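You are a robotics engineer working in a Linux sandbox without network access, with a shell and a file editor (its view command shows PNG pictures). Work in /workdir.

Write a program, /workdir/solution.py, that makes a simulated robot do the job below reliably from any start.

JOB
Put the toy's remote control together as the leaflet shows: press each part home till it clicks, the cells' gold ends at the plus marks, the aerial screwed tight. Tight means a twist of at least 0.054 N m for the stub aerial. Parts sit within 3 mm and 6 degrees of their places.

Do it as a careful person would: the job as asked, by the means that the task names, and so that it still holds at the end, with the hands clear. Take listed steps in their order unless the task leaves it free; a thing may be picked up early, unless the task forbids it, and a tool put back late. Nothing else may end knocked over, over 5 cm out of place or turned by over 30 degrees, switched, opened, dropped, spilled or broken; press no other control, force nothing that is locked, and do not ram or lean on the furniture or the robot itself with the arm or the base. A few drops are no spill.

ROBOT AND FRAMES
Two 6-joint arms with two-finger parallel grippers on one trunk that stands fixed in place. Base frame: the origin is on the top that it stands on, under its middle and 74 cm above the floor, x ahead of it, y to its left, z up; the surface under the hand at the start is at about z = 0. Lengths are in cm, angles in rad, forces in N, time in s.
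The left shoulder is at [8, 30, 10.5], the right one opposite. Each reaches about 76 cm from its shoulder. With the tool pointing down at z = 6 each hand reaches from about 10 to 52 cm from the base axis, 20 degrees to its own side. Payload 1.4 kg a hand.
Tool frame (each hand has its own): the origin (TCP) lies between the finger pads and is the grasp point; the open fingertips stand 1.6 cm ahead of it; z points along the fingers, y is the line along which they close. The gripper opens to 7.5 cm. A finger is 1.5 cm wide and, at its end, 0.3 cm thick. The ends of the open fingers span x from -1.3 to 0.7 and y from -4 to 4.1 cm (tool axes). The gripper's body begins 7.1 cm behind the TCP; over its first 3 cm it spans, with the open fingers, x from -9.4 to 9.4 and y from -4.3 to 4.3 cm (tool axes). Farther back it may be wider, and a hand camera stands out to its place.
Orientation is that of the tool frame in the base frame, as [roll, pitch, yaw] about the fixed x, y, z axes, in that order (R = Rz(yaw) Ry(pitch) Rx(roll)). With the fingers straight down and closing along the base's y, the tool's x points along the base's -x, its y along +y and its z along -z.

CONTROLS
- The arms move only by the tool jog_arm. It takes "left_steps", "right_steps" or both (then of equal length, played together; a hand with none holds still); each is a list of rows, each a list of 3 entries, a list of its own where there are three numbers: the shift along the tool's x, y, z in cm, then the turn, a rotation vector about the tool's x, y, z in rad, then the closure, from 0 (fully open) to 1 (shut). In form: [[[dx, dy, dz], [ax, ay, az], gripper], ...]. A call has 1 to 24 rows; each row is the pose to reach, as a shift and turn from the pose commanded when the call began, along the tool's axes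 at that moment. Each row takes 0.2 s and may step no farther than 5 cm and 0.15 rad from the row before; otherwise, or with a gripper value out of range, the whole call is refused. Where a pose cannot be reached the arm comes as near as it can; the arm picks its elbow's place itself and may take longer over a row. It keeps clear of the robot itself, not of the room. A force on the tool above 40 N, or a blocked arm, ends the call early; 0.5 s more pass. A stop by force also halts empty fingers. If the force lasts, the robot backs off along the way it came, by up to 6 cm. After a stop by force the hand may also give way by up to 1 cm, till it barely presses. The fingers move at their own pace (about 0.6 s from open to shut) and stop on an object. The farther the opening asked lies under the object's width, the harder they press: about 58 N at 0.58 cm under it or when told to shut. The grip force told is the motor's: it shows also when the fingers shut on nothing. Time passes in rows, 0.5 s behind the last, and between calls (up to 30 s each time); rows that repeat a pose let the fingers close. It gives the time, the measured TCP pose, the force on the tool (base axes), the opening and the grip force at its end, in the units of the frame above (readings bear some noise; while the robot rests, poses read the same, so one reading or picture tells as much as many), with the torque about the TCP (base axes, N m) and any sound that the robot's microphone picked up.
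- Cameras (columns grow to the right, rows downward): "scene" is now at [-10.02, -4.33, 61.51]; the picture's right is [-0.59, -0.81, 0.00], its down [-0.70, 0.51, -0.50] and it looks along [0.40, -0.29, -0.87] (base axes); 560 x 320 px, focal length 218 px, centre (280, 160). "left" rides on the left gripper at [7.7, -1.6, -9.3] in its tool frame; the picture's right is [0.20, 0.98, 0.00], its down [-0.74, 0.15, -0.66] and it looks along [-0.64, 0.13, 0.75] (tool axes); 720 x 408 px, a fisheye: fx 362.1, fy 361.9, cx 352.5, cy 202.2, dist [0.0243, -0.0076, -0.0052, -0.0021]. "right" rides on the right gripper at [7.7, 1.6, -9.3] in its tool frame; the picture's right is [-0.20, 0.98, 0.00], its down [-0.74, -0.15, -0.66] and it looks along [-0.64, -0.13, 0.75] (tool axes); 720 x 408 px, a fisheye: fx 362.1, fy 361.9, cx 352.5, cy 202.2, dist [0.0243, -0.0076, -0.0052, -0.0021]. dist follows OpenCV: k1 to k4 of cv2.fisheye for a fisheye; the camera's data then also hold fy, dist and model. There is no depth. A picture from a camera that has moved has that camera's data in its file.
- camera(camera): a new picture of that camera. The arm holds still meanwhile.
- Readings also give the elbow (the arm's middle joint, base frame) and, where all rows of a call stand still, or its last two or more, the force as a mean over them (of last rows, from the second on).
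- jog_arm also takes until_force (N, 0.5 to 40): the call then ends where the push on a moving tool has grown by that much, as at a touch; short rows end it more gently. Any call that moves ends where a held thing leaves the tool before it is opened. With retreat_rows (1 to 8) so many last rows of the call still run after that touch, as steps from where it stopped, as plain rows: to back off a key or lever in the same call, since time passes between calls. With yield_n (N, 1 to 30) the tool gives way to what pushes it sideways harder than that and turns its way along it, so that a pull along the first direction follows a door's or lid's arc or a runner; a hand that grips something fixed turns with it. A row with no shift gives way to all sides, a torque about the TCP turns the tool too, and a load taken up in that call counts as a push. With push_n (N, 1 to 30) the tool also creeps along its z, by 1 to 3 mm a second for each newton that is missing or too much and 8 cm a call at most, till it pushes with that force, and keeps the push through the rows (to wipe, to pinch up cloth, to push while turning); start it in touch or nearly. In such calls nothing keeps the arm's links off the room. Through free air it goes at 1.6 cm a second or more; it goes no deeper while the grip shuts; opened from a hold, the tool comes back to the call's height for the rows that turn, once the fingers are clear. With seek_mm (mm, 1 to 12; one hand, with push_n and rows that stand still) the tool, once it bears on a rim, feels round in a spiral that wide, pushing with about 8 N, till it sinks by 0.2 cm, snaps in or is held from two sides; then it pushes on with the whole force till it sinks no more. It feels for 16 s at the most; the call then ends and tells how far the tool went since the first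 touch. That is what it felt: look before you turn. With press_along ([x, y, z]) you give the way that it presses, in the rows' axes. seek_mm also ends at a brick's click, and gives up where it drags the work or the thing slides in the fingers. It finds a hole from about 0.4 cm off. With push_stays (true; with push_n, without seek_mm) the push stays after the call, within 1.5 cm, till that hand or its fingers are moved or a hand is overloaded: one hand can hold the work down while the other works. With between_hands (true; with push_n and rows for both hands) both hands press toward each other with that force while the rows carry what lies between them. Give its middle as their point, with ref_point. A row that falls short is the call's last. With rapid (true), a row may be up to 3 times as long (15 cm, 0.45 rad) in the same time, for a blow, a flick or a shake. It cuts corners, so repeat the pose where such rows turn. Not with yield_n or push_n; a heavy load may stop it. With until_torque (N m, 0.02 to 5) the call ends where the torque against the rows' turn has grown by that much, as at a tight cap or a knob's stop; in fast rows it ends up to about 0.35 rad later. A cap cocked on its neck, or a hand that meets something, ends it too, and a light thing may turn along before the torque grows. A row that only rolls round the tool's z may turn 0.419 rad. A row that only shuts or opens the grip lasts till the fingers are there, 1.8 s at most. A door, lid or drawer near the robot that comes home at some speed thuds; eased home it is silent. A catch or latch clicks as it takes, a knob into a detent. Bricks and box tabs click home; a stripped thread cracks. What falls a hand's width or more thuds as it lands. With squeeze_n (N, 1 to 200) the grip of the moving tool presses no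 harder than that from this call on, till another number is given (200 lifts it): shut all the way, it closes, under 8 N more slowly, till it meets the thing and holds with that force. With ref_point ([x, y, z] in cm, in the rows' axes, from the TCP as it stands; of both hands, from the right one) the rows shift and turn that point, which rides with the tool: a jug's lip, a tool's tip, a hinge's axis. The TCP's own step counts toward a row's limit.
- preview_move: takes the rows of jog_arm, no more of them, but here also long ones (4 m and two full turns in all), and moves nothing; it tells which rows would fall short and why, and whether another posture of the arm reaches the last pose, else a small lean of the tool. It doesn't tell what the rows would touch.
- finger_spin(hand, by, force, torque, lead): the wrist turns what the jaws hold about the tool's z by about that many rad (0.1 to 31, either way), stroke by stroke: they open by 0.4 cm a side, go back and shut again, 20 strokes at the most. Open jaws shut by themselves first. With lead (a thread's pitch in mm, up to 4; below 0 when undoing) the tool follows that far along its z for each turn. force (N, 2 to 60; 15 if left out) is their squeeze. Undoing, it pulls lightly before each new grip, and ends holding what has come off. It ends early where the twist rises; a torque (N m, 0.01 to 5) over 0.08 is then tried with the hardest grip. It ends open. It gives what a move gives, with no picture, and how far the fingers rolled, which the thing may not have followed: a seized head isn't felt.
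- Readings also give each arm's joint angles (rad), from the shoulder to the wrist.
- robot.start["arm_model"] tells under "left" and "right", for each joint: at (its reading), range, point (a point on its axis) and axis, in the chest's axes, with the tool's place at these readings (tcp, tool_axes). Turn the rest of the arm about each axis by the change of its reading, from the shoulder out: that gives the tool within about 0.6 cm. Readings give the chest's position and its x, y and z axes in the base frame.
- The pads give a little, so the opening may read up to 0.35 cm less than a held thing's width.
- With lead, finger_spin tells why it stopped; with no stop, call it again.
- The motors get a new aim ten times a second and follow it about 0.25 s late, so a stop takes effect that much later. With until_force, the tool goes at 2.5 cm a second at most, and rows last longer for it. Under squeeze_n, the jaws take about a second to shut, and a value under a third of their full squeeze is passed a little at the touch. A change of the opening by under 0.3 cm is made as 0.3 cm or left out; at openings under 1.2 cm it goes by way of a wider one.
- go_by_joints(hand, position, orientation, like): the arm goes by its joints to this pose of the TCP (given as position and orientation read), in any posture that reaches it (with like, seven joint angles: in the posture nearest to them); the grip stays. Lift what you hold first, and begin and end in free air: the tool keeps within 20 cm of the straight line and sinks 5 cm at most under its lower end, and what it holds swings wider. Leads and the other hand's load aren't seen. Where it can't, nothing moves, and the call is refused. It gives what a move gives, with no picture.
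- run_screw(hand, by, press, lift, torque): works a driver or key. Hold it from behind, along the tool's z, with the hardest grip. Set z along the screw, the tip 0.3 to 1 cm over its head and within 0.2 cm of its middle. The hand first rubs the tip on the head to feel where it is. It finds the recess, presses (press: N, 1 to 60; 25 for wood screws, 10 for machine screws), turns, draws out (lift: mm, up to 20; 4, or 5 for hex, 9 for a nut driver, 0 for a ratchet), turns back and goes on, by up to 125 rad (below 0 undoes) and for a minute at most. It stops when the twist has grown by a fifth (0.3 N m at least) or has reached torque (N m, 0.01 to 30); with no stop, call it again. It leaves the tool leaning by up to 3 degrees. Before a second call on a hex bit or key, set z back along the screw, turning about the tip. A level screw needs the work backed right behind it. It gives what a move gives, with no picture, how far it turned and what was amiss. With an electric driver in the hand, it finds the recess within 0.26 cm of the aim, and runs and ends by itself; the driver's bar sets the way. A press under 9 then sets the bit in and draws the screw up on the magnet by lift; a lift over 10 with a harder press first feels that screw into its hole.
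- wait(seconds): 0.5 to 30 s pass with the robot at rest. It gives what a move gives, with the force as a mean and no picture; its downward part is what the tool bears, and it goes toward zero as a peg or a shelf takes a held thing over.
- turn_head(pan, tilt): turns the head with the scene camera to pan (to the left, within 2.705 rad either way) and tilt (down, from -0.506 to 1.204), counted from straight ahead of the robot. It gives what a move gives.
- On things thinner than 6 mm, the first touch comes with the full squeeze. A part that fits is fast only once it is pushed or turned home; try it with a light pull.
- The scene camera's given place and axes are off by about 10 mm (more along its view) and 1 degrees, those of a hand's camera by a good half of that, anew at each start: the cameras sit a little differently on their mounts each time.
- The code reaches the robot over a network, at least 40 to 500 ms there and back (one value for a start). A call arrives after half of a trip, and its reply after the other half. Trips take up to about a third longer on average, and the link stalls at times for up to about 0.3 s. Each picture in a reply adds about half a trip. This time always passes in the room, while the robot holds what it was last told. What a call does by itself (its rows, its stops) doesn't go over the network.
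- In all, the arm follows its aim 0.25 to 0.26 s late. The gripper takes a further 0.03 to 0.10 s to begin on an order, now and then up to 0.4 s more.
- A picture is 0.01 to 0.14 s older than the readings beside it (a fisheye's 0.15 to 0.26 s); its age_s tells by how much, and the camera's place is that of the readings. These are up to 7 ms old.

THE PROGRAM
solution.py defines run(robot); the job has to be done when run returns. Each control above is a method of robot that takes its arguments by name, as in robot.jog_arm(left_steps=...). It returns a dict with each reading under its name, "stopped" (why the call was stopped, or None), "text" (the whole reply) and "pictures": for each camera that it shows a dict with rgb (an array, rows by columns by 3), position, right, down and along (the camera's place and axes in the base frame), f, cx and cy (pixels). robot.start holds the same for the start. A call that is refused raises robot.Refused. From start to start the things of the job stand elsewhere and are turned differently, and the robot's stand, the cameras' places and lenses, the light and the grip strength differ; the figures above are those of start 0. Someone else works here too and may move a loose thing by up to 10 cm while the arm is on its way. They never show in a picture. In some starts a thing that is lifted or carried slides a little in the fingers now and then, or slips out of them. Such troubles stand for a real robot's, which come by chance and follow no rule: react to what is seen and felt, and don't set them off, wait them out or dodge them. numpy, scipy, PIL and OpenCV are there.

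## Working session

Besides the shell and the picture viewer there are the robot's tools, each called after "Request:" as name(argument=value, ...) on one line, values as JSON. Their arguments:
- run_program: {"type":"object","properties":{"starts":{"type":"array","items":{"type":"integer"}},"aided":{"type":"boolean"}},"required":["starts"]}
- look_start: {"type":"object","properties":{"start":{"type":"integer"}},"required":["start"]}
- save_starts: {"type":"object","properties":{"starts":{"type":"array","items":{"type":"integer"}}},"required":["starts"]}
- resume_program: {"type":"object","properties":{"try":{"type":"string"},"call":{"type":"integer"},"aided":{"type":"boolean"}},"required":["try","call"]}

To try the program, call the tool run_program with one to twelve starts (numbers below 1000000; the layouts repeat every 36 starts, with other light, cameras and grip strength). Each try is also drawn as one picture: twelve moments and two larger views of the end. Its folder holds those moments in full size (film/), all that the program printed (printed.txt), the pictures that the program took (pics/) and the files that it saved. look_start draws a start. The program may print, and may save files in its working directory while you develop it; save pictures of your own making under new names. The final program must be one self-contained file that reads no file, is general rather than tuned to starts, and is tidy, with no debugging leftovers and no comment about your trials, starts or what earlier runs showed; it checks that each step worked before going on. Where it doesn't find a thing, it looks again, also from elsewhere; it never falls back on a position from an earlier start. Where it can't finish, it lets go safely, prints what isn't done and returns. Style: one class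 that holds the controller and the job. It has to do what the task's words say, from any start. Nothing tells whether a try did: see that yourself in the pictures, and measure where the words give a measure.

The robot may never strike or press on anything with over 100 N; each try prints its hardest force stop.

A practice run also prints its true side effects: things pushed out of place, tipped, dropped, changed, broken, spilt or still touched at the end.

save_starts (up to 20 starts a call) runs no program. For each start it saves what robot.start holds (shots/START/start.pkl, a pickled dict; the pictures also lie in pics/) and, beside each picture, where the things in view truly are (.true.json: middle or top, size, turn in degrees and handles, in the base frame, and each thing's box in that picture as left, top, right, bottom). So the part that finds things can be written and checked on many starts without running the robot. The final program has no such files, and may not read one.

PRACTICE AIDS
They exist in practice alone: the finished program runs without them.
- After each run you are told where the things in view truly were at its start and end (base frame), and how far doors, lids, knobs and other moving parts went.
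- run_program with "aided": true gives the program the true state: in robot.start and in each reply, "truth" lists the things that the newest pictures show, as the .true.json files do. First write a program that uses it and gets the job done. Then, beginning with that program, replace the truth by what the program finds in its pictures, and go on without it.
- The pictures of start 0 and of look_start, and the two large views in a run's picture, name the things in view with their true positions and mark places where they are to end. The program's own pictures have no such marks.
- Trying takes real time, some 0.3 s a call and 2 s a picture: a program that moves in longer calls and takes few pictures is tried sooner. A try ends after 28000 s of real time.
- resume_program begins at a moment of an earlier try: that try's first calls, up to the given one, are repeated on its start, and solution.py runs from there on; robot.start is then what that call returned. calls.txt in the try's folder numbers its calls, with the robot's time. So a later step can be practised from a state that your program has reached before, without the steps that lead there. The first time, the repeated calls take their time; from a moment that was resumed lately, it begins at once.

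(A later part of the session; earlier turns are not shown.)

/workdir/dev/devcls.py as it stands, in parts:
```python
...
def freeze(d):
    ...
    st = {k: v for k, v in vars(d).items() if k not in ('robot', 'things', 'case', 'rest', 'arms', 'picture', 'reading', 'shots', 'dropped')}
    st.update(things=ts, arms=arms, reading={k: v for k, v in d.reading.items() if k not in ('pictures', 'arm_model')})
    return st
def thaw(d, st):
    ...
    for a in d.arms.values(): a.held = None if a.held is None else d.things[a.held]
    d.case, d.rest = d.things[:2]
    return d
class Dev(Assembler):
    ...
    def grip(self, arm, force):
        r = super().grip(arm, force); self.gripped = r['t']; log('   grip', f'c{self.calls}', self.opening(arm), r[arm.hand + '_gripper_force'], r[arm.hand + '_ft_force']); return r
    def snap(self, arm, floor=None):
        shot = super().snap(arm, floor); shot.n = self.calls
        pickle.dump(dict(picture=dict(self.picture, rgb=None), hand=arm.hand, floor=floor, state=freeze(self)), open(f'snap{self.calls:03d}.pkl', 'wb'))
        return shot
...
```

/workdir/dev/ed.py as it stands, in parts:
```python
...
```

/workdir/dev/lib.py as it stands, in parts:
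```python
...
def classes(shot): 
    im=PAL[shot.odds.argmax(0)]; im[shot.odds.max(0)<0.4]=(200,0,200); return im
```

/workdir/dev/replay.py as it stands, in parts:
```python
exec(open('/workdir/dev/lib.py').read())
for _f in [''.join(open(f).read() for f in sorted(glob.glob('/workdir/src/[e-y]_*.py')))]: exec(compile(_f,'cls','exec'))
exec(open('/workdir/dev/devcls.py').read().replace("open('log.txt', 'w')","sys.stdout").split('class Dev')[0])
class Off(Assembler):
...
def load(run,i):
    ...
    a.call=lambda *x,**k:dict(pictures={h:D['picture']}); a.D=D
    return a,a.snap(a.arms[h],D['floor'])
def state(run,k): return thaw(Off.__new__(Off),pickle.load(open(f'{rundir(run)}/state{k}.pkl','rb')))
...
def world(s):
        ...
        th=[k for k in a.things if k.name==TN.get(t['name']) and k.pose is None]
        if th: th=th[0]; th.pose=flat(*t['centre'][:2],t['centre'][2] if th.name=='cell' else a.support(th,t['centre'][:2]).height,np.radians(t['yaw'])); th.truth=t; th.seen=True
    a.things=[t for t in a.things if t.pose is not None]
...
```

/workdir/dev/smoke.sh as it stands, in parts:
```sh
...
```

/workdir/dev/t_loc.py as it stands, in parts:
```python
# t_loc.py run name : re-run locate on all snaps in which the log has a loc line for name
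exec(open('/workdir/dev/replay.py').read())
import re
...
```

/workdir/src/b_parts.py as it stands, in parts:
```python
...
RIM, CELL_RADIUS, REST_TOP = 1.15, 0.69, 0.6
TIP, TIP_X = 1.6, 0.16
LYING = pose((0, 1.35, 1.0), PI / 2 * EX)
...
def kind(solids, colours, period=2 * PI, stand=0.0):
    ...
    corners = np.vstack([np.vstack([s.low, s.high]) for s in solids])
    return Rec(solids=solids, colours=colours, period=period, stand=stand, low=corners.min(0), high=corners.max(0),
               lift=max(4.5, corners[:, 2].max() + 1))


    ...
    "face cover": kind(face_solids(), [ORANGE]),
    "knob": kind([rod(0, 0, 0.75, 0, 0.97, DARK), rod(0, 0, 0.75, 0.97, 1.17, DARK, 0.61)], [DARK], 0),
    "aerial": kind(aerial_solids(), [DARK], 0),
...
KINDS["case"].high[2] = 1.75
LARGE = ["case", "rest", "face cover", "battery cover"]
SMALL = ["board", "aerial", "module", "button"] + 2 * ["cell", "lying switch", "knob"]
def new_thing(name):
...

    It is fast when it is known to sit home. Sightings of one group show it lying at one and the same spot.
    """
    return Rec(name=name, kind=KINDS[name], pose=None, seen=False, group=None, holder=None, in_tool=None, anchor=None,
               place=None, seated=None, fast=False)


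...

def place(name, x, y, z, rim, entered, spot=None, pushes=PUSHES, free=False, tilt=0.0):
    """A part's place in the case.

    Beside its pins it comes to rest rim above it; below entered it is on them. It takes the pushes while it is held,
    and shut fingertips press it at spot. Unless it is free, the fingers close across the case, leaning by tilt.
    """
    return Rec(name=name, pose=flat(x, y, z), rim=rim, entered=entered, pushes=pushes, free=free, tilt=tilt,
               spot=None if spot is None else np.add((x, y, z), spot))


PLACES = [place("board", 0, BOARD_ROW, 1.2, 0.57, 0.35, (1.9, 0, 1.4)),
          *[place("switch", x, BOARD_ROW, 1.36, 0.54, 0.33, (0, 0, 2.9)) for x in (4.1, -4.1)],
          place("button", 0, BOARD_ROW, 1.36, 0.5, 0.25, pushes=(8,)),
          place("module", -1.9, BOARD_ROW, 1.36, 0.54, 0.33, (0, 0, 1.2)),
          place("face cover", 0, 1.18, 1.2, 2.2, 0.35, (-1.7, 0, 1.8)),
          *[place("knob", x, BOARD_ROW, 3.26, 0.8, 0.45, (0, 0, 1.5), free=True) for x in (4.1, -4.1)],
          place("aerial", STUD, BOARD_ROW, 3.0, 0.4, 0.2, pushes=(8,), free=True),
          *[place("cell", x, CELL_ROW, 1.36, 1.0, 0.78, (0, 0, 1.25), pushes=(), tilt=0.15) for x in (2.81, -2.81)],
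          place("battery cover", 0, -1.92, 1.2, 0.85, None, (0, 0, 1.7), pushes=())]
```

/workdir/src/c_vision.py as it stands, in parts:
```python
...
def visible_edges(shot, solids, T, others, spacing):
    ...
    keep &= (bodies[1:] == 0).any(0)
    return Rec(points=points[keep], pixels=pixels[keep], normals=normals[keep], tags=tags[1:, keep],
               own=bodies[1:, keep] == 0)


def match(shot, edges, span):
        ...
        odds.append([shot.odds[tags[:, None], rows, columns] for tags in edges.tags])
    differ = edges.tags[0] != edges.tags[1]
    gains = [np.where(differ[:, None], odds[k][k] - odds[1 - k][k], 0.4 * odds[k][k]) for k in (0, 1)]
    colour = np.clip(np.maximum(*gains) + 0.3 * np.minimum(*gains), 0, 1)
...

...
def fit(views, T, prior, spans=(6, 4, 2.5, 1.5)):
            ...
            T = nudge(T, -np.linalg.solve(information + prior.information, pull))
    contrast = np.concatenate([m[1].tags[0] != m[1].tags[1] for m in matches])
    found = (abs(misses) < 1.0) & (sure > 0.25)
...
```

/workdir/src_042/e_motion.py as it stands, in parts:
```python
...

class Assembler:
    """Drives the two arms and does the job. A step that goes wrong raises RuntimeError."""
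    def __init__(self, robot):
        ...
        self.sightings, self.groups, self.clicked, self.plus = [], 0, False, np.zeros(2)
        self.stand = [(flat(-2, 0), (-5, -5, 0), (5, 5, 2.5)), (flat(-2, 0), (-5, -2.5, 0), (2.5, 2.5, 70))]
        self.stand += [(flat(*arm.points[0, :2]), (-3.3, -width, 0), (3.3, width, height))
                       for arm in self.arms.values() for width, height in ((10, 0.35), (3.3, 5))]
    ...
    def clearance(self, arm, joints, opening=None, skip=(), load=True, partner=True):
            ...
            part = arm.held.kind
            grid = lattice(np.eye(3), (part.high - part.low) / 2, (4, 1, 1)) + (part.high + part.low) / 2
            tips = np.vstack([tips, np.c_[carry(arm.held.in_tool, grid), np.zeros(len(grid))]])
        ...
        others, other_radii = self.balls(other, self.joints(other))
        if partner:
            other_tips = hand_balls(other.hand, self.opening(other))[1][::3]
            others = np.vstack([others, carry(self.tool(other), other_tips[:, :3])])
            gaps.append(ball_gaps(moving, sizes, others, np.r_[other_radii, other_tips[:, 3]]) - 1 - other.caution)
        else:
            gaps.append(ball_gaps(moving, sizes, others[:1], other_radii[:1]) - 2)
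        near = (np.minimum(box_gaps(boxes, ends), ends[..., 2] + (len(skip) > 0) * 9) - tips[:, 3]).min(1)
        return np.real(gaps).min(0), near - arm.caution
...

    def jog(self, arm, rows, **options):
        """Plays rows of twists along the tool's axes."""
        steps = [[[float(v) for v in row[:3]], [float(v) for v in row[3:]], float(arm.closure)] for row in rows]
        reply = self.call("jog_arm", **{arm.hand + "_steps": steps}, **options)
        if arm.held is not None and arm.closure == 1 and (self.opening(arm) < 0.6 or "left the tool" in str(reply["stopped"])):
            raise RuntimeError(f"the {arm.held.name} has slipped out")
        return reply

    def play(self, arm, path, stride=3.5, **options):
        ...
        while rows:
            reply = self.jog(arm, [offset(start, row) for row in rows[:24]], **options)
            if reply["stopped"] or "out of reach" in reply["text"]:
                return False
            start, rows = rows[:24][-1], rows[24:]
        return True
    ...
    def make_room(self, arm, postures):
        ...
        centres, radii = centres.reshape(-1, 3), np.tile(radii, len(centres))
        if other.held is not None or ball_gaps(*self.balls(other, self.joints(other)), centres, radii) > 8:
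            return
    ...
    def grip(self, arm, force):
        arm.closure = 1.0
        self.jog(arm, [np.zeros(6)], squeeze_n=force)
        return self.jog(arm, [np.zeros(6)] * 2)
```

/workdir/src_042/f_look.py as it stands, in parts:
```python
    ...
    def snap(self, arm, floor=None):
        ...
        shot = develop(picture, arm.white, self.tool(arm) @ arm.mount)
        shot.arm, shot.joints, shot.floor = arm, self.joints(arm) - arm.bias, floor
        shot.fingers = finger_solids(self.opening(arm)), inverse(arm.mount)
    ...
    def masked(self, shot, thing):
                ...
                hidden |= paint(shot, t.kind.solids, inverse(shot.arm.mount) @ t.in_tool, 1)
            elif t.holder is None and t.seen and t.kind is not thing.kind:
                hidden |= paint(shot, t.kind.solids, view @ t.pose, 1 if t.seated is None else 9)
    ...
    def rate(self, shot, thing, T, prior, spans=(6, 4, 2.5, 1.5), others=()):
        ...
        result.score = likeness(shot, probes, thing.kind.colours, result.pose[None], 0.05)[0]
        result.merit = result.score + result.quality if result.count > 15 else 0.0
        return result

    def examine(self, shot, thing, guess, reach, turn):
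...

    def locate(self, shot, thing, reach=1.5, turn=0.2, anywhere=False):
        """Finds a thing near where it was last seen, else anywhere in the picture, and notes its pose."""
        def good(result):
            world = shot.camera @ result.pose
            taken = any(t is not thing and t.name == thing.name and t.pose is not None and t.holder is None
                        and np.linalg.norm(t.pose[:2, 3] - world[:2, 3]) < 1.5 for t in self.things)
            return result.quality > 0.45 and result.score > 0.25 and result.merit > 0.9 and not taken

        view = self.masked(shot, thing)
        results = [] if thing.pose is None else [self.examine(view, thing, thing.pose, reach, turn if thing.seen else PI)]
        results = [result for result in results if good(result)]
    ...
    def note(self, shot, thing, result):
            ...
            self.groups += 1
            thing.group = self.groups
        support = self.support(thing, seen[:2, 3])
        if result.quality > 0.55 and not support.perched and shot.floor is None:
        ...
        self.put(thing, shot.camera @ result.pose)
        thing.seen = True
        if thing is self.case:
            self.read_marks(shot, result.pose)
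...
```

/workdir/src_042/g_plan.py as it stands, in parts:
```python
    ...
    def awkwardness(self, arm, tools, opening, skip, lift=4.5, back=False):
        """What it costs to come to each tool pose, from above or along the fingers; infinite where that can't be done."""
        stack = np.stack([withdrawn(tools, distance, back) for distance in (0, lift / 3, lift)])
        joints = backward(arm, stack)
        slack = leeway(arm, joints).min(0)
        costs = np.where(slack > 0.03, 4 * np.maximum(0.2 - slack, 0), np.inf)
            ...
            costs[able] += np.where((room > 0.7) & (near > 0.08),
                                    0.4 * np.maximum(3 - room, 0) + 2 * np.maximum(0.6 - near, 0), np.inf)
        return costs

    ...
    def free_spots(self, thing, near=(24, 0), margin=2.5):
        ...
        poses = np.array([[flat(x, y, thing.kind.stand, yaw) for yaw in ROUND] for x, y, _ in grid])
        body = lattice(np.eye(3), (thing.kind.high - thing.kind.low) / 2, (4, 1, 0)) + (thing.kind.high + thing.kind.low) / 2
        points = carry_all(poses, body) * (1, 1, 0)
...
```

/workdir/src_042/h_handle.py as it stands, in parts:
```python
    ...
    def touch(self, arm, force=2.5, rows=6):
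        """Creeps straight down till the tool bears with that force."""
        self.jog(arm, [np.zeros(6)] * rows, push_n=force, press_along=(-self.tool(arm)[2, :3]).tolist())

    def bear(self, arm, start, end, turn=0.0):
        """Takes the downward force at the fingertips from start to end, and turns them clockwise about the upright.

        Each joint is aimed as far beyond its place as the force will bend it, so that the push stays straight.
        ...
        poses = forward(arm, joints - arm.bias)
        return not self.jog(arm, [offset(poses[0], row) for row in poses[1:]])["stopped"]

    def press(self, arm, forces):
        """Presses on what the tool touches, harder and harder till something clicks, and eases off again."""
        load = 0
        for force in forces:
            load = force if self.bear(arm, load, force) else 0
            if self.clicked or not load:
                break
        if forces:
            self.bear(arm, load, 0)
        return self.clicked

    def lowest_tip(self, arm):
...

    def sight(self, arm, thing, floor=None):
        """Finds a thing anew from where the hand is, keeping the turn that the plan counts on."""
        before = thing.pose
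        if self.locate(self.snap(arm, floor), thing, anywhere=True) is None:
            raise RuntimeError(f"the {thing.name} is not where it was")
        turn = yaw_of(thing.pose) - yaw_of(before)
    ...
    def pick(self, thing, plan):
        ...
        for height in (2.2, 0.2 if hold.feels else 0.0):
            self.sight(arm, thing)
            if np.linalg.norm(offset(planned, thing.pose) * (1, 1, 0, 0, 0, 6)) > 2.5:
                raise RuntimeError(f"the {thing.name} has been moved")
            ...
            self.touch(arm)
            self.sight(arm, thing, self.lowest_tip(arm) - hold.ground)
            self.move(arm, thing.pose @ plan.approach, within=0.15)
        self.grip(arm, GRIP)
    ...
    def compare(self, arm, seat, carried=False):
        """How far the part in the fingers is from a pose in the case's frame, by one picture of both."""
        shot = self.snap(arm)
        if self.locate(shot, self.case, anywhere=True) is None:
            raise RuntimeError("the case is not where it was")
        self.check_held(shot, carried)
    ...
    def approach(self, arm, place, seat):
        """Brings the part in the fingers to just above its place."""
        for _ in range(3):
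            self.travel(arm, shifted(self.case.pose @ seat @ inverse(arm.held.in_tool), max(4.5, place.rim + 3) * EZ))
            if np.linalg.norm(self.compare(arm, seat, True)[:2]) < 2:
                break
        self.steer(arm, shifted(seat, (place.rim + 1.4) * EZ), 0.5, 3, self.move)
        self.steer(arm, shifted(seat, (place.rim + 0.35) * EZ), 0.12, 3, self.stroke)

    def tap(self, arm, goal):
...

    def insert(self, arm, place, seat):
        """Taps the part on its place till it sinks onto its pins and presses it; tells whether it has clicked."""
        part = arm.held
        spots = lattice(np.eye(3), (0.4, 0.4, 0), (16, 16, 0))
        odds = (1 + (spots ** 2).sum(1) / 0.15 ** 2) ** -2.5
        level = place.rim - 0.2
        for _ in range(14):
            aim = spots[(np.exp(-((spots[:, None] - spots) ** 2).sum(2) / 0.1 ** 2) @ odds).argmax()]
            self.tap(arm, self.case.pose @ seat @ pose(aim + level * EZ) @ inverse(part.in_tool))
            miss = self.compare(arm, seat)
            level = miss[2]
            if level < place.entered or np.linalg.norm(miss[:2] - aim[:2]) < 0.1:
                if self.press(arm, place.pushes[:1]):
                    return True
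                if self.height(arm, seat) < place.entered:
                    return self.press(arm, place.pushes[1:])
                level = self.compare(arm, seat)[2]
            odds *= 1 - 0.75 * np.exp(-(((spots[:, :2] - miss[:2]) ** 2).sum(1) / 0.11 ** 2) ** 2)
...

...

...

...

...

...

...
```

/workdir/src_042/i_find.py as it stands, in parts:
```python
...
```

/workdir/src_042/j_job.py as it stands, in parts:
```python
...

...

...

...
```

```bash
cd /workdir; cat > /tmp/e.py <<'E'
exec(open('dev/ed.py').read())
sub('c','''    return Rec(points=points[keep], pixels=pixels[keep], normals=normals[keep], tags=tags[1:, keep],
               own=bodies[1:, keep] == 0)
''','''    tags = tags[1:, keep]
    contrast = (tags[0] != tags[1]) & ~((tags.max(0) == STEEL) & np.isin(tags.min(0), (PALE, DARK)))
    return Rec(points=points[keep], pixels=pixels[keep], normals=normals[keep], tags=tags, contrast=contrast)
''')
sub('c','''    differ = edges.tags[0] != edges.tags[1]
    gains = [np.where(differ[:, None],''','''    gains = [np.where(edges.contrast[:, None],''')
sub('c','contrast = np.concatenate([m[1].tags[0] != m[1].tags[1] for m in matches])','contrast = np.concatenate([m[1].contrast for m in matches])')
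sub('dev/lib.py','im=PAL[shot.odds.argmax(0)]; im[shot.odds.max(0)<0.4]','im=PAL[shot.odds[:9].argmax(0)]; im[shot.odds[:9].max(0)<0.4]')
E
python /tmp/e.py; grep -n "\.own" src/*.py; export OMP_NUM_THREADS=1; python dev/t_loc.py 42 "lying switch" 22 > /tmp/o1 & python dev/t_loc.py 42 "switch" 12 > /tmp/o2; wait; tail -7 /tmp/o1; cat /tmp/o2; grep -h "WRONG" runs/042_start*/log.txt | grep -c knob;  grep -h " knob q" runs/042_start*/log.txt | grep -v WRONG | awk '{print substr($5,2),substr($6,2),substr($7,2)}' | sort -k3 -n | awk '$3<45' | tr '\n' ';'
```

```text
148
[[0.59 0.26 0.62 0.53 0.   0.01]
 [0.66 0.32 0.7  0.62 0.01 0.02]
 [0.74 0.45 0.76 0.71 0.01 0.09]
 [0.8  0.6  0.83 0.78 0.04 0.25]
 [0.87 0.73 0.89 0.86 0.18 1.35]
 [0.94 0.78 0.96 0.88 0.46 2.36]]
42:109 217 None False (np.float64(0.59), np.float64(0.54))
89
[[0.68 0.43 0.73 0.54 0.   0.  ]
 [0.73 0.48 0.76 0.6  0.01 0.01]
 [0.78 0.61 0.82 0.71 0.02 0.05]
 [0.83 0.68 0.87 0.76 0.03 0.13]
 [0.9  0.72 0.94 0.79 0.08 0.58]
 [0.93 0.77 0.96 0.82 0.13 1.06]]
38
0.70 0.37 23;0.66 0.41 28;0.71 0.29 28;0.66 0.45 30;0.76 0.43 30;0.83 0.63 32;0.60 0.43 34;0.83 0.31 38;0.85 0.54 38;0.81 0.30 40;0.85 0.32 40;0.86 0.50 41;0.86 0.50 41;0.81 0.36 42;0.84 0.41 42;0.86 0.37 42;0.73 0.58 44;0.87 0.36 44;0.87 0.58 44;0.88 0.33 44;0.89 0.71 44;
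```

```bash
cd /workdir; cat > /tmp/e.py <<'E'
exec(open('dev/ed.py').read())
sub('b','rod(0, 0, 0.75, 0.97, 1.17, DARK, 0.61)], [DARK], 0)','rod(0, 0, 0.75, 0.97, 1.17, STEEL, 0.61)], [DARK], 0)')
sub('b','''    It is fast when it is known to sit home. Sightings of one group show it lying at one and the same spot.
    """
    return Rec(name=name, kind=KINDS[name], pose=None, seen=False, group=None, holder=None, in_tool=None, anchor=None,
               place=None, seated=None, fast=False)''','''    It is fast when it is known to sit home. Sightings of one group show it lying at one and the same spot, and
    trust rates the best of these.
    """
    return Rec(name=name, kind=KINDS[name], pose=None, trust=0.0, group=None, holder=None, in_tool=None, anchor=None,
               place=None, seated=None, fast=False)''')
sub('b','''def place(name, x, y, z, rim, entered, spot=None, pushes=PUSHES, free=False, tilt=0.0):
    """A part's place in the case.

    Beside its pins it comes to rest rim above it; below entered it is on them. It takes the pushes while it is held,
    and shut fingertips press it at spot. Unless it is free, the fingers close across the case, leaning by tilt.
    """
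    return Rec(name=name, pose=flat(x, y, z), rim=rim, entered=entered, pushes=pushes, free=free, tilt=tilt,
               spot=None if spot is None else np.add((x, y, z), spot))


PLACES = [place("board", 0, BOARD_ROW, 1.2, 0.57, 0.35, (1.9, 0, 1.4)),
          *[place("switch", x, BOARD_ROW, 1.36, 0.54, 0.33, (0, 0, 2.9)) for x in (4.1, -4.1)],
          place("button", 0, BOARD_ROW, 1.36, 0.5, 0.25, pushes=(8,)),
          place("module", -1.9, BOARD_ROW, 1.36, 0.54, 0.33, (0, 0, 1.2)),
          place("face cover", 0, 1.18, 1.2, 2.2, 0.35, (-1.7, 0, 1.8)),
          *[place("knob", x, BOARD_ROW, 3.26, 0.8, 0.45, (0, 0, 1.5), free=True) for x in (4.1, -4.1)],
          place("aerial", STUD, BOARD_ROW, 3.0, 0.4, 0.2, pushes=(8,), free=True),
          *[place("cell", x, CELL_ROW, 1.36, 1.0, 0.78, (0, 0, 1.25), pushes=(), tilt=0.15) for x in (2.81, -2.81)],
          place("battery cover", 0, -1.92, 1.2, 0.85, None, (0, 0, 1.7), pushes=())]''','''def place(name, x, y, z, rim, entered, spot=None, gap=0.0, pushes=PUSHES, free=False, tilt=0.0):
    """A part's place in the case.

    Beside its pins it comes to rest rim above it; below entered it is on them. It takes the pushes while it is held.
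    Once it is let go, fingertips that are gap apart press it at spot. Unless it is free, the fingers close across the
    case, leaning by tilt.
    """
    return Rec(name=name, pose=flat(x, y, z), rim=rim, entered=entered, pushes=pushes, free=free, tilt=tilt, gap=gap,
               spot=None if spot is None else np.add((x, y, z), spot))


PLACES = [place("board", 0, BOARD_ROW, 1.2, 0.57, 0.35, (1.9, 0, 1.08)),
          *[place("switch", x, BOARD_ROW, 1.36, 0.54, 0.33, (0, 0, 0.9), 1.3) for x in (4.1, -4.1)],
          place("button", 0, BOARD_ROW, 1.36, 0.5, 0.25, pushes=(8,)),
          place("module", -1.9, BOARD_ROW, 1.36, 0.54, 0.33, (0, 0, 0.87), 1.3),
          place("face cover", 0, 1.18, 1.2, 2.2, 0.35, (-1.7, 0, 1.44), 1.3),
          *[place("knob", x, BOARD_ROW, 3.26, 0.8, 0.45, (0, 0, 1.17), free=True) for x in (4.1, -4.1)],
          place("aerial", STUD, BOARD_ROW, 3.0, 0.4, 0.2, pushes=(8,), free=True),
          *[place("cell", x, CELL_ROW, 1.36, 1.0, 0.78, (0, 0, 0.6), 0.7, (), tilt=0.15) for x in (2.81, -2.81)],
          place("battery cover", 0, -1.92, 1.2, 0.7, None, (0, 0, 1.19), pushes=())]''')
# motion
sub('e','''        self.stand = [(flat(-2, 0), (-5, -5, 0), (5, 5, 2.5)), (flat(-2, 0), (-5, -2.5, 0), (2.5, 2.5, 70))]
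''','''        self.shunned, self.busy, self.thread = [], self.arms["right"], None
        self.stand = [(flat(-2, 0), (-5, -5, 0), (5, 5, 2.5)), (flat(-2, 0), (-5, -4.2, 0), (4.2, 4.2, 70))]
''')
sub('e','''        if partner:
            other_tips = hand_balls(other.hand, self.opening(other))[1][::3]
            others = np.vstack([others, carry(self.tool(other), other_tips[:, :3])])
            gaps.append(ball_gaps(moving, sizes, others, np.r_[other_radii, other_tips[:, 3]]) - 1 - other.caution)
        else:
            gaps.append(ball_gaps(moving, sizes, others[:1], other_radii[:1]) - 2)
''','''        if partner:
            other_tips = hand_balls(other.hand, self.opening(other))[1][::3]
            others = np.vstack([others, carry(self.tool(other), other_tips[:, :3])])
            gaps.append(ball_gaps(moving, sizes, others, np.r_[other_radii, other_tips[:, 3]]) - 2.5 - other.caution)
        else:
            gaps.append(ball_gaps(moving, sizes, other.points[1] + np.outer((-1.5, 4, 9), EZ), np.full(3, 7.5)))
''')
sub('e','''    def jog(self, arm, rows, **options):
        """Plays rows of twists along the tool's axes."""
        steps = [[[float(v) for v in row[:3]], [float(v) for v in row[3:]], float(arm.closure)] for row in rows]
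        reply = self.call("jog_arm", **{arm.hand + "_steps": steps}, **options)
        if arm.held is not None and arm.closure == 1 and (self.opening(arm) < 0.6 or "left the tool" in str(reply["stopped"])):
            raise RuntimeError(f"the {arm.held.name} has slipped out")
        return reply
''','''    def jog(self, arm, rows, must_reach=False, **options):
        """Plays rows of twists along the tool's axes; tells whether they ran to their end."""
        steps = [[[float(v) for v in row[:3]], [float(v) for v in row[3:]], float(arm.closure)] for row in rows]
        reply = self.call("jog_arm", **{arm.hand + "_steps": steps}, **options)
        self.busy, short = arm, "out of reach" in reply["text"]
        if arm.held is not None and arm.closure == 1 and (self.opening(arm) < 0.6 or "left the tool" in str(reply["stopped"])):
            raise RuntimeError(f"the {arm.held.name} has slipped out")
        if short and must_reach:
            raise RuntimeError("a pose is out of reach")
        return not (short or reply["stopped"])
''')
sub('e','''            reply = self.jog(arm, [offset(start, row) for row in rows[:24]], **options)
            if reply["stopped"] or "out of reach" in reply["text"]:
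                return False
''','''            if not self.jog(arm, [offset(start, row) for row in rows[:24]], **options):
                return False
''')
sub('e','''        self.jog(arm, [np.zeros(6)], squeeze_n=force)
        return self.jog(arm, [np.zeros(6)] * 2)''','''        self.jog(arm, [np.zeros(6)], squeeze_n=force)
        self.jog(arm, [np.zeros(6)] * 2)''')
sub('e','''other_radii[:0]''' if 0 else '''ball_gaps(*self.balls(other, self.joints(other)), centres, radii) > 8:''','''ball_gaps(*self.balls(other, self.joints(other)), centres, radii) > 9:''')
# look
sub('f','''            elif t.holder is None and t.seen and t.kind is not thing.kind:''','''            elif t.holder is None and t.kind is not thing.kind and (t.trust > SURE or t.seated is not None):''')
sub('f','''        result.merit = result.score + result.quality if result.count > 15 else 0.0
''','''        result.merit = result.score + result.quality if result.count > 15 else 0.0
        result.trust = result.merit * result.count / (result.count + 15)
''')
sub('f','''            world = shot.camera @ result.pose
            taken = any(t is not thing and t.name == thing.name and t.pose is not None and t.holder is None
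                        and np.linalg.norm(t.pose[:2, 3] - world[:2, 3]) < 1.5 for t in self.things)
            return''','''            taken = any(t.name == thing.name or t.trust > result.trust for t in self.rivals(thing, shot.camera @ result.pose))
            return''')
sub('f','turn if thing.seen else PI)]','turn if thing.trust else PI)]')
sub('f','''    def locate(self, shot, thing, reach''','''    def rivals(self, thing, T):
        """The other small things that are taken to lie where this one would at that pose."""
        return [t for t in self.things[len(LARGE):] if t is not thing and thing.name not in LARGE
                and t.pose is not None and t.holder is None and t.seated is None
                and np.linalg.norm(carry(t.pose, t.kind.middle)[:2] - carry(T, thing.kind.middle)[:2]) < 1.4]

    def locate(self, shot, thing, reach''')
sub('f','''            thing.group = self.groups
''','''            thing.group, thing.trust = self.groups, 0.0
        for rival in self.rivals(thing, seen):
            rival.pose = rival.group = None
''')
sub('f','''        thing.seen = True
''','''        thing.trust = max(thing.trust, result.trust)
''')
sub('b','''    return Rec(solids=solids, colours=colours, period=period, stand=stand, low=corners.min(0), high=corners.max(0),
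               lift=max(4.5, corners[:, 2].max() + 1))''','''    low, high = corners.min(0), corners.max(0)
    return Rec(solids=solids, colours=colours, period=period, stand=stand, low=low, high=high, middle=(low + high) / 2,
               lift=max(4.5, high[2] + 1))''')
sub('b','''LARGE = [''','''SURE = 1.05
LARGE = [''')
sub('e','+ (part.high + part.low) / 2','+ part.middle')
sub('g','+ (thing.kind.high + thing.kind.low) / 2','+ thing.kind.middle')
# plan
sub('g','''                                    0.4 * np.maximum(3 - room, 0) + 2 * np.maximum(0.6 - near, 0), np.inf)
        return costs''','''                                    0.5 * np.maximum(3.2 - room, 0) ** 2 + 2 * np.maximum(0.6 - near, 0), np.inf)
        for hand, tool in self.shunned:
            costs += (hand == arm.hand) * np.exp(-(((tools - tool) / (0.6, 0.6, 0.6, 10)) ** 2).sum((1, 2)))
        return costs''')
sub('g','''        """What it costs to come to each tool pose, from above or along the fingers; infinite where that can't be done."""''','''        """What it costs to come to each tool pose, from above or along the fingers; infinite where that can't be done.

        Poses like those in which the present step has gone wrong cost more.
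        """''')
# handle
sub('h','''        """Creeps straight down till the tool bears with that force."""
        self.jog(arm, [np.zeros(6)] * rows, push_n=force, press_along=(-self.tool(arm)[2, :3]).tolist())
''','''        """Creeps straight down till the tool bears with that force."""
        for push in (force, force + 1):
            self.jog(arm, [np.zeros(6)] * rows, True, push_n=push, press_along=(-self.tool(arm)[2, :3]).tolist())
            if self.reading[arm.hand + "_ft_force"][2] > 0.8 * force:
                break
''')
sub('h','''        return not self.jog(arm, [offset(poses[0], row) for row in poses[1:]])["stopped"]

    def press(self, arm, forces):
        """Presses on what the tool touches, harder and harder till something clicks, and eases off again."""
        load = 0
        for force in forces:
            load = force if self.bear(arm, load, force) else 0
            if self.clicked or not load:
                break
        if forces:
            self.bear(arm, load, 0)
        return self.clicked
''','''        return self.jog(arm, [offset(poses[0], row) for row in poses[1:]], True)

    def press(self, arm, forces, lowest=-np.inf):
        """Presses harder and harder on what the tool touches, eases off again and gives the last force and height.

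        It ends at a click, or where the fingertips sink below the lowest height in the case, having slid off.
        """
        load, level = 0, np.inf
        for force in forces:
            load = force if self.bear(arm, load, force) else 0
            level = carry(inverse(self.case.pose) @ self.tool(arm), (TIP_X, 0, TIP))[2] + GIVE * load
            if self.clicked or not load or level < lowest:
                break
        if load:
            self.bear(arm, load, 0)
        return load, level
''')
sub('b','TIP, TIP_X = 1.6, 0.16','TIP, TIP_X, GIVE = 1.6, 0.16, 0.027')
sub('h','''    def sight(self, arm, thing, floor=None):
        """Finds a thing anew from where the hand is, keeping the turn that the plan counts on."""
        before = thing.pose
        if self.locate(self.snap(arm, floor), thing, anywhere=True) is None:
''','''    def sight(self, shot, thing):
        """Finds a thing anew, keeping the turn that the plan counts on."""
        before = thing.pose
        if self.locate(shot, thing, anywhere=True) is None:
''')
sub('h','''            self.sight(arm, thing)
            if np''','''            shot = self.snap(arm)
            self.sight(shot, thing)
            if np''')
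sub('h','''            self.sight(arm, thing, self.lowest_tip(arm) - hold.ground)
''','''            shot.floor = self.lowest_tip(arm) - hold.ground
            self.trace("floor", shot.floor - thing.pose[2, 3])
            if shot.floor > thing.pose[2, 3] + 1.1:
                raise RuntimeError(f"the fingers met something beside the {thing.name}")
            self.sight(shot, thing)
''')
sub('f','''    def snap(self, arm, floor=None):
        """A new picture; floor is the height of the thing in view, if the fingers have just felt it."""''','''    def snap(self, arm):
        """A new picture; its floor is set to the height of the thing in view once the fingers have felt that."""''')
sub('f','arm, self.joints(arm) - arm.bias, floor','arm, self.joints(arm) - arm.bias, None')
sub('h','''        self.jog(arm, [offset(poses[0], row) for row in poses[1:]])

    def steer(self, arm, seat, tolerance, tries, moves):
        """Brings the part in the fingers to a pose in the case's frame."""
        for _ in range(tries):
            moves(arm, self.case.pose @ seat @ inverse(arm.held.in_tool))
            miss = self.compare(arm, seat, True)
            if np.hypot(miss[0], abs(miss[1]) + arm.held.kind.high[0] * abs(miss[5])) < tolerance:
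                return
''','''        self.jog(arm, [offset(poses[0], row) for row in poses[1:]], True)

    def steer(self, arm, seat, tolerance, tries):
        """Brings the part in the fingers to a pose in the case's frame."""
        for _ in range(tries):
            (self.move if tolerance > 0.3 else self.stroke)(arm, self.case.pose @ seat @ inverse(arm.held.in_tool))
            if self.astray(arm.held, self.compare(arm, seat, True)) < tolerance:
                return

    def astray(self, part, miss):
        return np.hypot(miss[0], abs(miss[1]) + part.kind.high[0] * abs(miss[5]))
''')
sub('h','''        for _ in range(3):
            self.travel(arm, shifted(self.case.pose @ seat @ inverse(arm.held.in_tool), max(4.5, place.rim + 3) * EZ))
            if np.linalg.norm(self.compare(arm, seat, True)[:2]) < 2:
                break
        self.steer(arm, shifted(seat, (place.rim + 1.4) * EZ), 0.5, 3, self.move)
        self.steer(arm, shifted(seat, (place.rim + 0.35) * EZ), 0.12, 3, self.stroke)
''','''        above = shifted(seat, (0, 1.5 * (place.name == "face cover"), 4.5))
        for _ in range(3):
            self.travel(arm, self.case.pose @ above @ inverse(arm.held.in_tool))
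            if np.linalg.norm(self.compare(arm, above, True)[:2]) < 2:
                break
        self.steer(arm, shifted(seat, (place.rim + 1.4) * EZ), 0.5, 3)
        self.steer(arm, shifted(seat, (place.rim + 0.35) * EZ), 0.12, 3)
''')
s=open('src/h_handle.py').read(); a=s.index('    def insert('); b=s.index('    def let_go(')
s=s[:a]+'''    def insert(self, arm, place, seat):
        """Taps the part on its place till it sinks onto its pins, and presses it.

        A part that lands on the same spot wherever it is aimed is led there by its pins.
        """
        part = arm.held
        spots = lattice(np.eye(3), (0.4, 0.4, 0), (16, 16, 0))
        odds = (1 + (spots ** 2).sum(1) / 0.15 ** 2) ** -2.5
        level, taps = place.rim - 0.2, []
        while len(taps) < 11:
            aim = spots[(np.exp(-((spots[:, None] - spots) ** 2).sum(2) / 0.1 ** 2) @ odds).argmax()]
            self.tap(arm, self.case.pose @ seat @ pose(aim + min(level, place.rim) * EZ) @ inverse(part.in_tool))
            miss = self.compare(arm, seat)
            level = miss[2]
            taps.append((aim[:2], miss[:2]))
            aims, landings = np.linalg.norm(np.ptp(taps[-4:], axis=0), axis=1)
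            if len(taps) > 3 and aims > 0.25 and landings < 0.1:
                self.learn_depth(arm, level - place.entered + 0.15)
                level = place.entered - 0.15
            if level < place.entered or np.linalg.norm(miss[:2] - aim[:2]) < 0.1:
                self.press(arm, place.pushes[:1 if len(taps) < 4 or np.linalg.norm(miss[:2]) > 0.15 else 3])
                if self.clicked:
                    return
                if self.height(arm, seat) < place.entered:
                    self.press(arm, place.pushes[1:])
                    return
                level = self.compare(arm, seat)[2]
            odds *= 1 - 0.75 * np.exp(-(((spots[:, :2] - miss[:2]) ** 2).sum(1) / 0.11 ** 2) ** 2)
            if part.kind.high[0] < 2:
                excess = np.clip(0.7 * (level - place.rim), -0.1, 0.3)
                self.learn_depth(arm, excess)
                level -= excess
        raise RuntimeError(f"the {part.name} does not go onto its pins")

    def lay_on(self, arm, place, seat):
        """Lays the battery cover over its pins; the face cover beside it keeps the fingers from going deeper."""
        for tries in range(9):
            self.tap(arm, self.case.pose @ shifted(seat, (0, -0.03, place.rim)) @ inverse(arm.held.in_tool))
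            miss = self.compare(arm, seat, True)
            if miss[2] < place.rim + 0.15 and self.astray(arm.held, miss) < 0.08 + 0.02 * tries:
                return
        raise RuntimeError("the battery cover does not go onto its pins")

'''+s[b:]
a=s.index('    def hover('); b=s.index('    def shove(')
s=s[:a]+'''    def hover(self, tools, extra, skip, gap=0.0):
        """Brings the fingertips over the handiest of some tool poses in the case's frame; gives the arm and that pose."""
        costs = [self.awkwardness(arm, self.case.pose @ tools, gap, skip) + extra for arm in self.arms.values()]
        if not np.isfinite(np.min(costs)):
            raise RuntimeError("no hand gets there")
        hand, way = np.unravel_index(np.argmin(costs), np.shape(costs))
        arm = self.arms[HANDS[hand]]
        self.set_opening(arm, gap)
        self.travel(arm, shifted(self.case.pose @ tools[way], 4.5 * EZ))
        self.sight(self.snap(arm), self.case)
        self.move(arm, shifted(self.case.pose @ tools[way], 2.2 * EZ))
        return arm, tools[way]

    def push_home(self, place, skip):
        """Presses a part that lies on its place; it sits home if it clicks, or lies that low under the hardest push."""
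        yaws = ROUND[::6] if place.gap else ROUND
        tools = np.array([flat(*place.spot) @ grasp(0, 0, yaw) @ pose((0.05 - TIP_X, 0, 0)) for yaw in yaws])
        arm, tool = self.hover(tools, abs(np.sin(yaws)), skip, place.gap)
        for tries in range(6):
            self.stroke(arm, shifted(self.case.pose @ tool, 0.9 * EZ), 1.2)
            self.sight(self.snap(arm), self.case)
            miss = offset(self.case.pose @ tool, self.tool(arm))
            self.trace("tips", miss)
            if np.linalg.norm(miss[:2]) < 0.12 + 0.02 * tries:
                break
        self.touch(arm)
        load, level = self.press(arm, PUSHES, place.spot[2] - 0.3)
        self.rise(arm, 4.5)
        return self.clicked or load == PUSHES[-1] and abs(level - place.spot[2]) < 0.2

'''+s[b:]
a=s.index('    def screw(')
s=s[:a]+'''    def run_down(self, arm):
        """Turns the aerial down its thread in long strokes till it is near the end, and reads the twist that this takes."""
        thread = self.thread
        while thread.left > 0.1:
            start, case = yaw_of(self.tool(arm)), yaw_of(self.case.pose)
            span = -yaw_of(inverse(self.on_stud(self.sweep(arm)[1])) @ self.tool(arm))
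            self.bear(arm, 0, 10)
            self.bear(arm, 10, 10, min(max(span, 0.4), thread.left + 0.1))
            turn = wrap(start - yaw_of(self.tool(arm)))
            thread.left -= turn
            if thread.left < 6 or not thread.twists:
                thread.twists.append(self.twist(arm))
            self.bear(arm, 10, 0)
            self.regrip(arm)
            dragged = wrap(case - yaw_of(self.case.pose))
            thread.left = thread.left + dragged if dragged < 0.5 * turn + 0.1 else 0
        self.trace("free", np.round(thread.twists, 3))

    def screw_tight(self, arm):
        """Turns the aerial in short steps till it is tight, and gives the twist beyond that of the free thread.

        The hand bears down meanwhile, which keeps the case from turning along.
        """
        most, case = 0, yaw_of(self.case.pose)
        for _ in range(12):
            span = -yaw_of(inverse(self.on_stud(self.sweep(arm)[1])) @ self.tool(arm))
            self.bear(arm, 0, 19)
            for _ in range(int(np.clip(span / 0.12, 3, 6))):
                self.bear(arm, 19, 19, 0.12)
                most = max(most, self.twist(arm) - np.median(self.thread.twists))
                self.trace("twist", round(most, 3))
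                if most > 1.5 * TIGHT:
                    break
            self.bear(arm, 19, 0)
            if most > 1.5 * TIGHT:
                break
            self.regrip(arm)
            if wrap(case - yaw_of(self.case.pose)) > 0.3:
                break
        return most
'''
open('src/h_handle.py','w').write(s)
sub('h','''        self.sight(arm, self.case)
        start = self''','''        self.sight(self.snap(arm), self.case)
        start = self''')
sub('h','''    def regrip(self, arm, yaw):
        self.set_opening(arm, 2.0)
        self.move(arm, shifted(self.tool(arm), 1.2 * EZ), within=1)
        self.move(arm, shifted(self.on_stud(yaw), 1.2 * EZ), within=0.3)
        self.sight(arm, self.case)
        self.move''','''    def regrip(self, arm):
        """Takes the aerial's foot anew, at the beginning of a stroke."""
        yaw = self.sweep(arm)[0]
        self.set_opening(arm, 2.0)
        self.move(arm, pose((*self.tool(arm)[:2, 3], self.on_stud(yaw)[2, 3] + 1.2), self.tool(arm)[:3, :3]), within=1)
        self.move(arm, shifted(self.on_stud(yaw), 1.2 * EZ), within=0.3)
        self.sight(self.snap(arm), self.case)
        self.move''')
sub('h','''            if not self.set_opening(arm, opening)["stopped"] and self.opening(arm) > opening - 0.3:''','''            if self.set_opening(arm, opening) and self.opening(arm) > opening - 0.3:''')
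# find
sub('i','''        self.search_table(self.things)
''','''        self.search_table(self.things)
        for thing in self.things:
            if thing.pose is None or thing.trust < SURE:
                self.find(thing)
''')
# job
sub('j','''            return np.where(place.free | (abs(np.sin(yaws)) < 0.3), 0.0, np.inf)
''','''            blind = (place.name == "face cover") & ((inverse(self.case.pose) @ tools @ arm.mount)[:, 1, 3] > BOARD_ROW)
            return np.where(place.free | (abs(np.sin(yaws)) < 0.3), 3.0 * blind, np.inf)
''')
sub('j','''        if place.entered is None:
            self.steer(arm, shifted(seat, place.rim * EZ), 0.07, 5, self.tap)
        else:
            self.insert(arm, place, seat)
''','''        (self.lay_on if place.entered is None else self.insert)(arm, place, seat)
''')
sub('j','''            self.put(self.case, self.case.pose)
''','''            self.thread = Rec(left=THREAD - 0.6, twists=[])
            self.put(self.case, self.case.pose)
''')
sub('j','''        self.sight(arm, self.case)

    def square''','''        self.sight(self.snap(arm), self.case)

    def square''')
sub('j','self.push_home(place.spot, skip)','self.push_home(place, skip)')
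sub('j','''        twist = self.screw(arm)
        part.seated[2, 3] = 2.63
''','''        if arm.closure < 1:
            arm = max(self.arms.values(), key=lambda a: np.subtract(*self.sweep(a)))
            self.set_opening(arm, 2.5)
            self.travel(arm, shifted(self.on_stud(self.sweep(arm)[0]), 8.5 * EZ))
            self.sight(self.snap(arm), self.case)
            self.move(arm, shifted(self.on_stud(self.sweep(arm)[0]), 4 * EZ))
            self.regrip(arm)
        self.run_down(arm)
        part.seated[2, 3] = 2.63
        twist = self.screw_tight(arm)
''')
sub('j','''                part.pose, part.seen = flat(*part.pose[:2, 3], part.kind.stand, yaw_of(part.pose)), False''','''                part.pose, part.trust = flat(*part.pose[:2, 3], part.kind.stand, yaw_of(part.pose)), 0.0''')
sub('j','''            if self.tool(arm)[2, 3] < 9:
                self.rise(arm, 10 - self.tool(arm)[2, 3])''','''            if self.tool(arm)[2, 3] < 12:
                self.rise(arm, 13 - self.tool(arm)[2, 3])''')
sub('j','''        for left in range(7, -1, -1):
            try:
                return step(*arguments)
            except (RuntimeError, ValueError, cv2.error) as trouble:
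                self.trace("TROUBLE", trouble)
                self.free_hands()
                if not left:
                    raise
                if self.case.seen:
                    self.find(self.case)
''','''        self.shunned = []
        for failures in range(12):
            try:
                if failures:
                    self.free_hands()
                    if self.case.trust:
                        self.find(self.case)
                return step(*arguments)
            except TROUBLES as trouble:
                self.trace("TROUBLE", trouble)
                self.shunned.append((self.busy.hand, self.tool(self.busy)))
                last = trouble
        raise last
''')
sub('j','''            self.free_hands()
        except (RuntimeError, ValueError, cv2.error) as trouble:
            print(f"Stopped because {trouble}. Not done: " + ", ".join(place.name for place in PLACES[done:]))
''','''        except TROUBLES as trouble:
            print(f"Stopped because {trouble}. Not done: " + ", ".join(place.name for place in PLACES[done:]))
        try:
            self.free_hands()
        except TROUBLES as trouble:
            print(f"The hands are not clear because {trouble}.")
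''')
sub('e','''class Assembler:''','''TROUBLES = (RuntimeError, ValueError, cv2.error)


class Assembler:''')
D='dev/devcls.py'
sub(D,'''r = super().grip(arm, force); self.gripped''','''super().grip(arm, force); r = self.reading; self.gripped''')
sub(D,'''    def snap(self, arm, floor=None):
        shot = super().snap(arm, floor); shot.n = self.calls''','''    def snap(self, arm):
        shot = super().snap(arm); shot.n = self.calls''')
sub(D,'floor=floor,','')
sub(D,'''    def regrip(self, arm, yaw):
        super().regrip(arm, yaw);''','''    def regrip(self, arm):
        super().regrip(arm);''')
sub(D,"st.update(things=ts, arms=arms,","st.update(things=ts, arms=arms, busy=d.busy.hand,")
sub(D,"    d.case, d.rest = d.things[:2]\n","    d.case, d.rest = d.things[:2]; d.busy = d.arms[vars(d).get('busy', 'right')]; vars(d).setdefault('shunned', []); vars(d).setdefault('thread', None)\n    for t in d.things: vars(t).setdefault('trust', 1.2 * vars(t).get('seen', 1))\n")
sub('dev/replay.py',"a.snap(a.arms[h],D['floor'])","a.snap(a.arms[h])")
sub('dev/replay.py',"th.seen=True","th.trust=1.3")
E
python /tmp/e.py; grep -n "\.seen\|\"stopped\"" src/*.py; ./mk.sh dev/none.py; dev/smoke.sh 11 3
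```

```text
src/e_motion.py:107:        if arm.held is not None and arm.closure == 1 and (self.opening(arm) < 0.6 or "left the tool" in str(reply["stopped"])):
src/e_motion.py:111:        return not (short or reply["stopped"])
CRASH
mock 11 done in 2 s; robot time 4
IndexError: index 9 is out of bounds for axis 0 with size 9
CRASH
mock 3 done in 2 s; robot time 4
IndexError: index 9 is out of bounds for axis 0 with size 9
```

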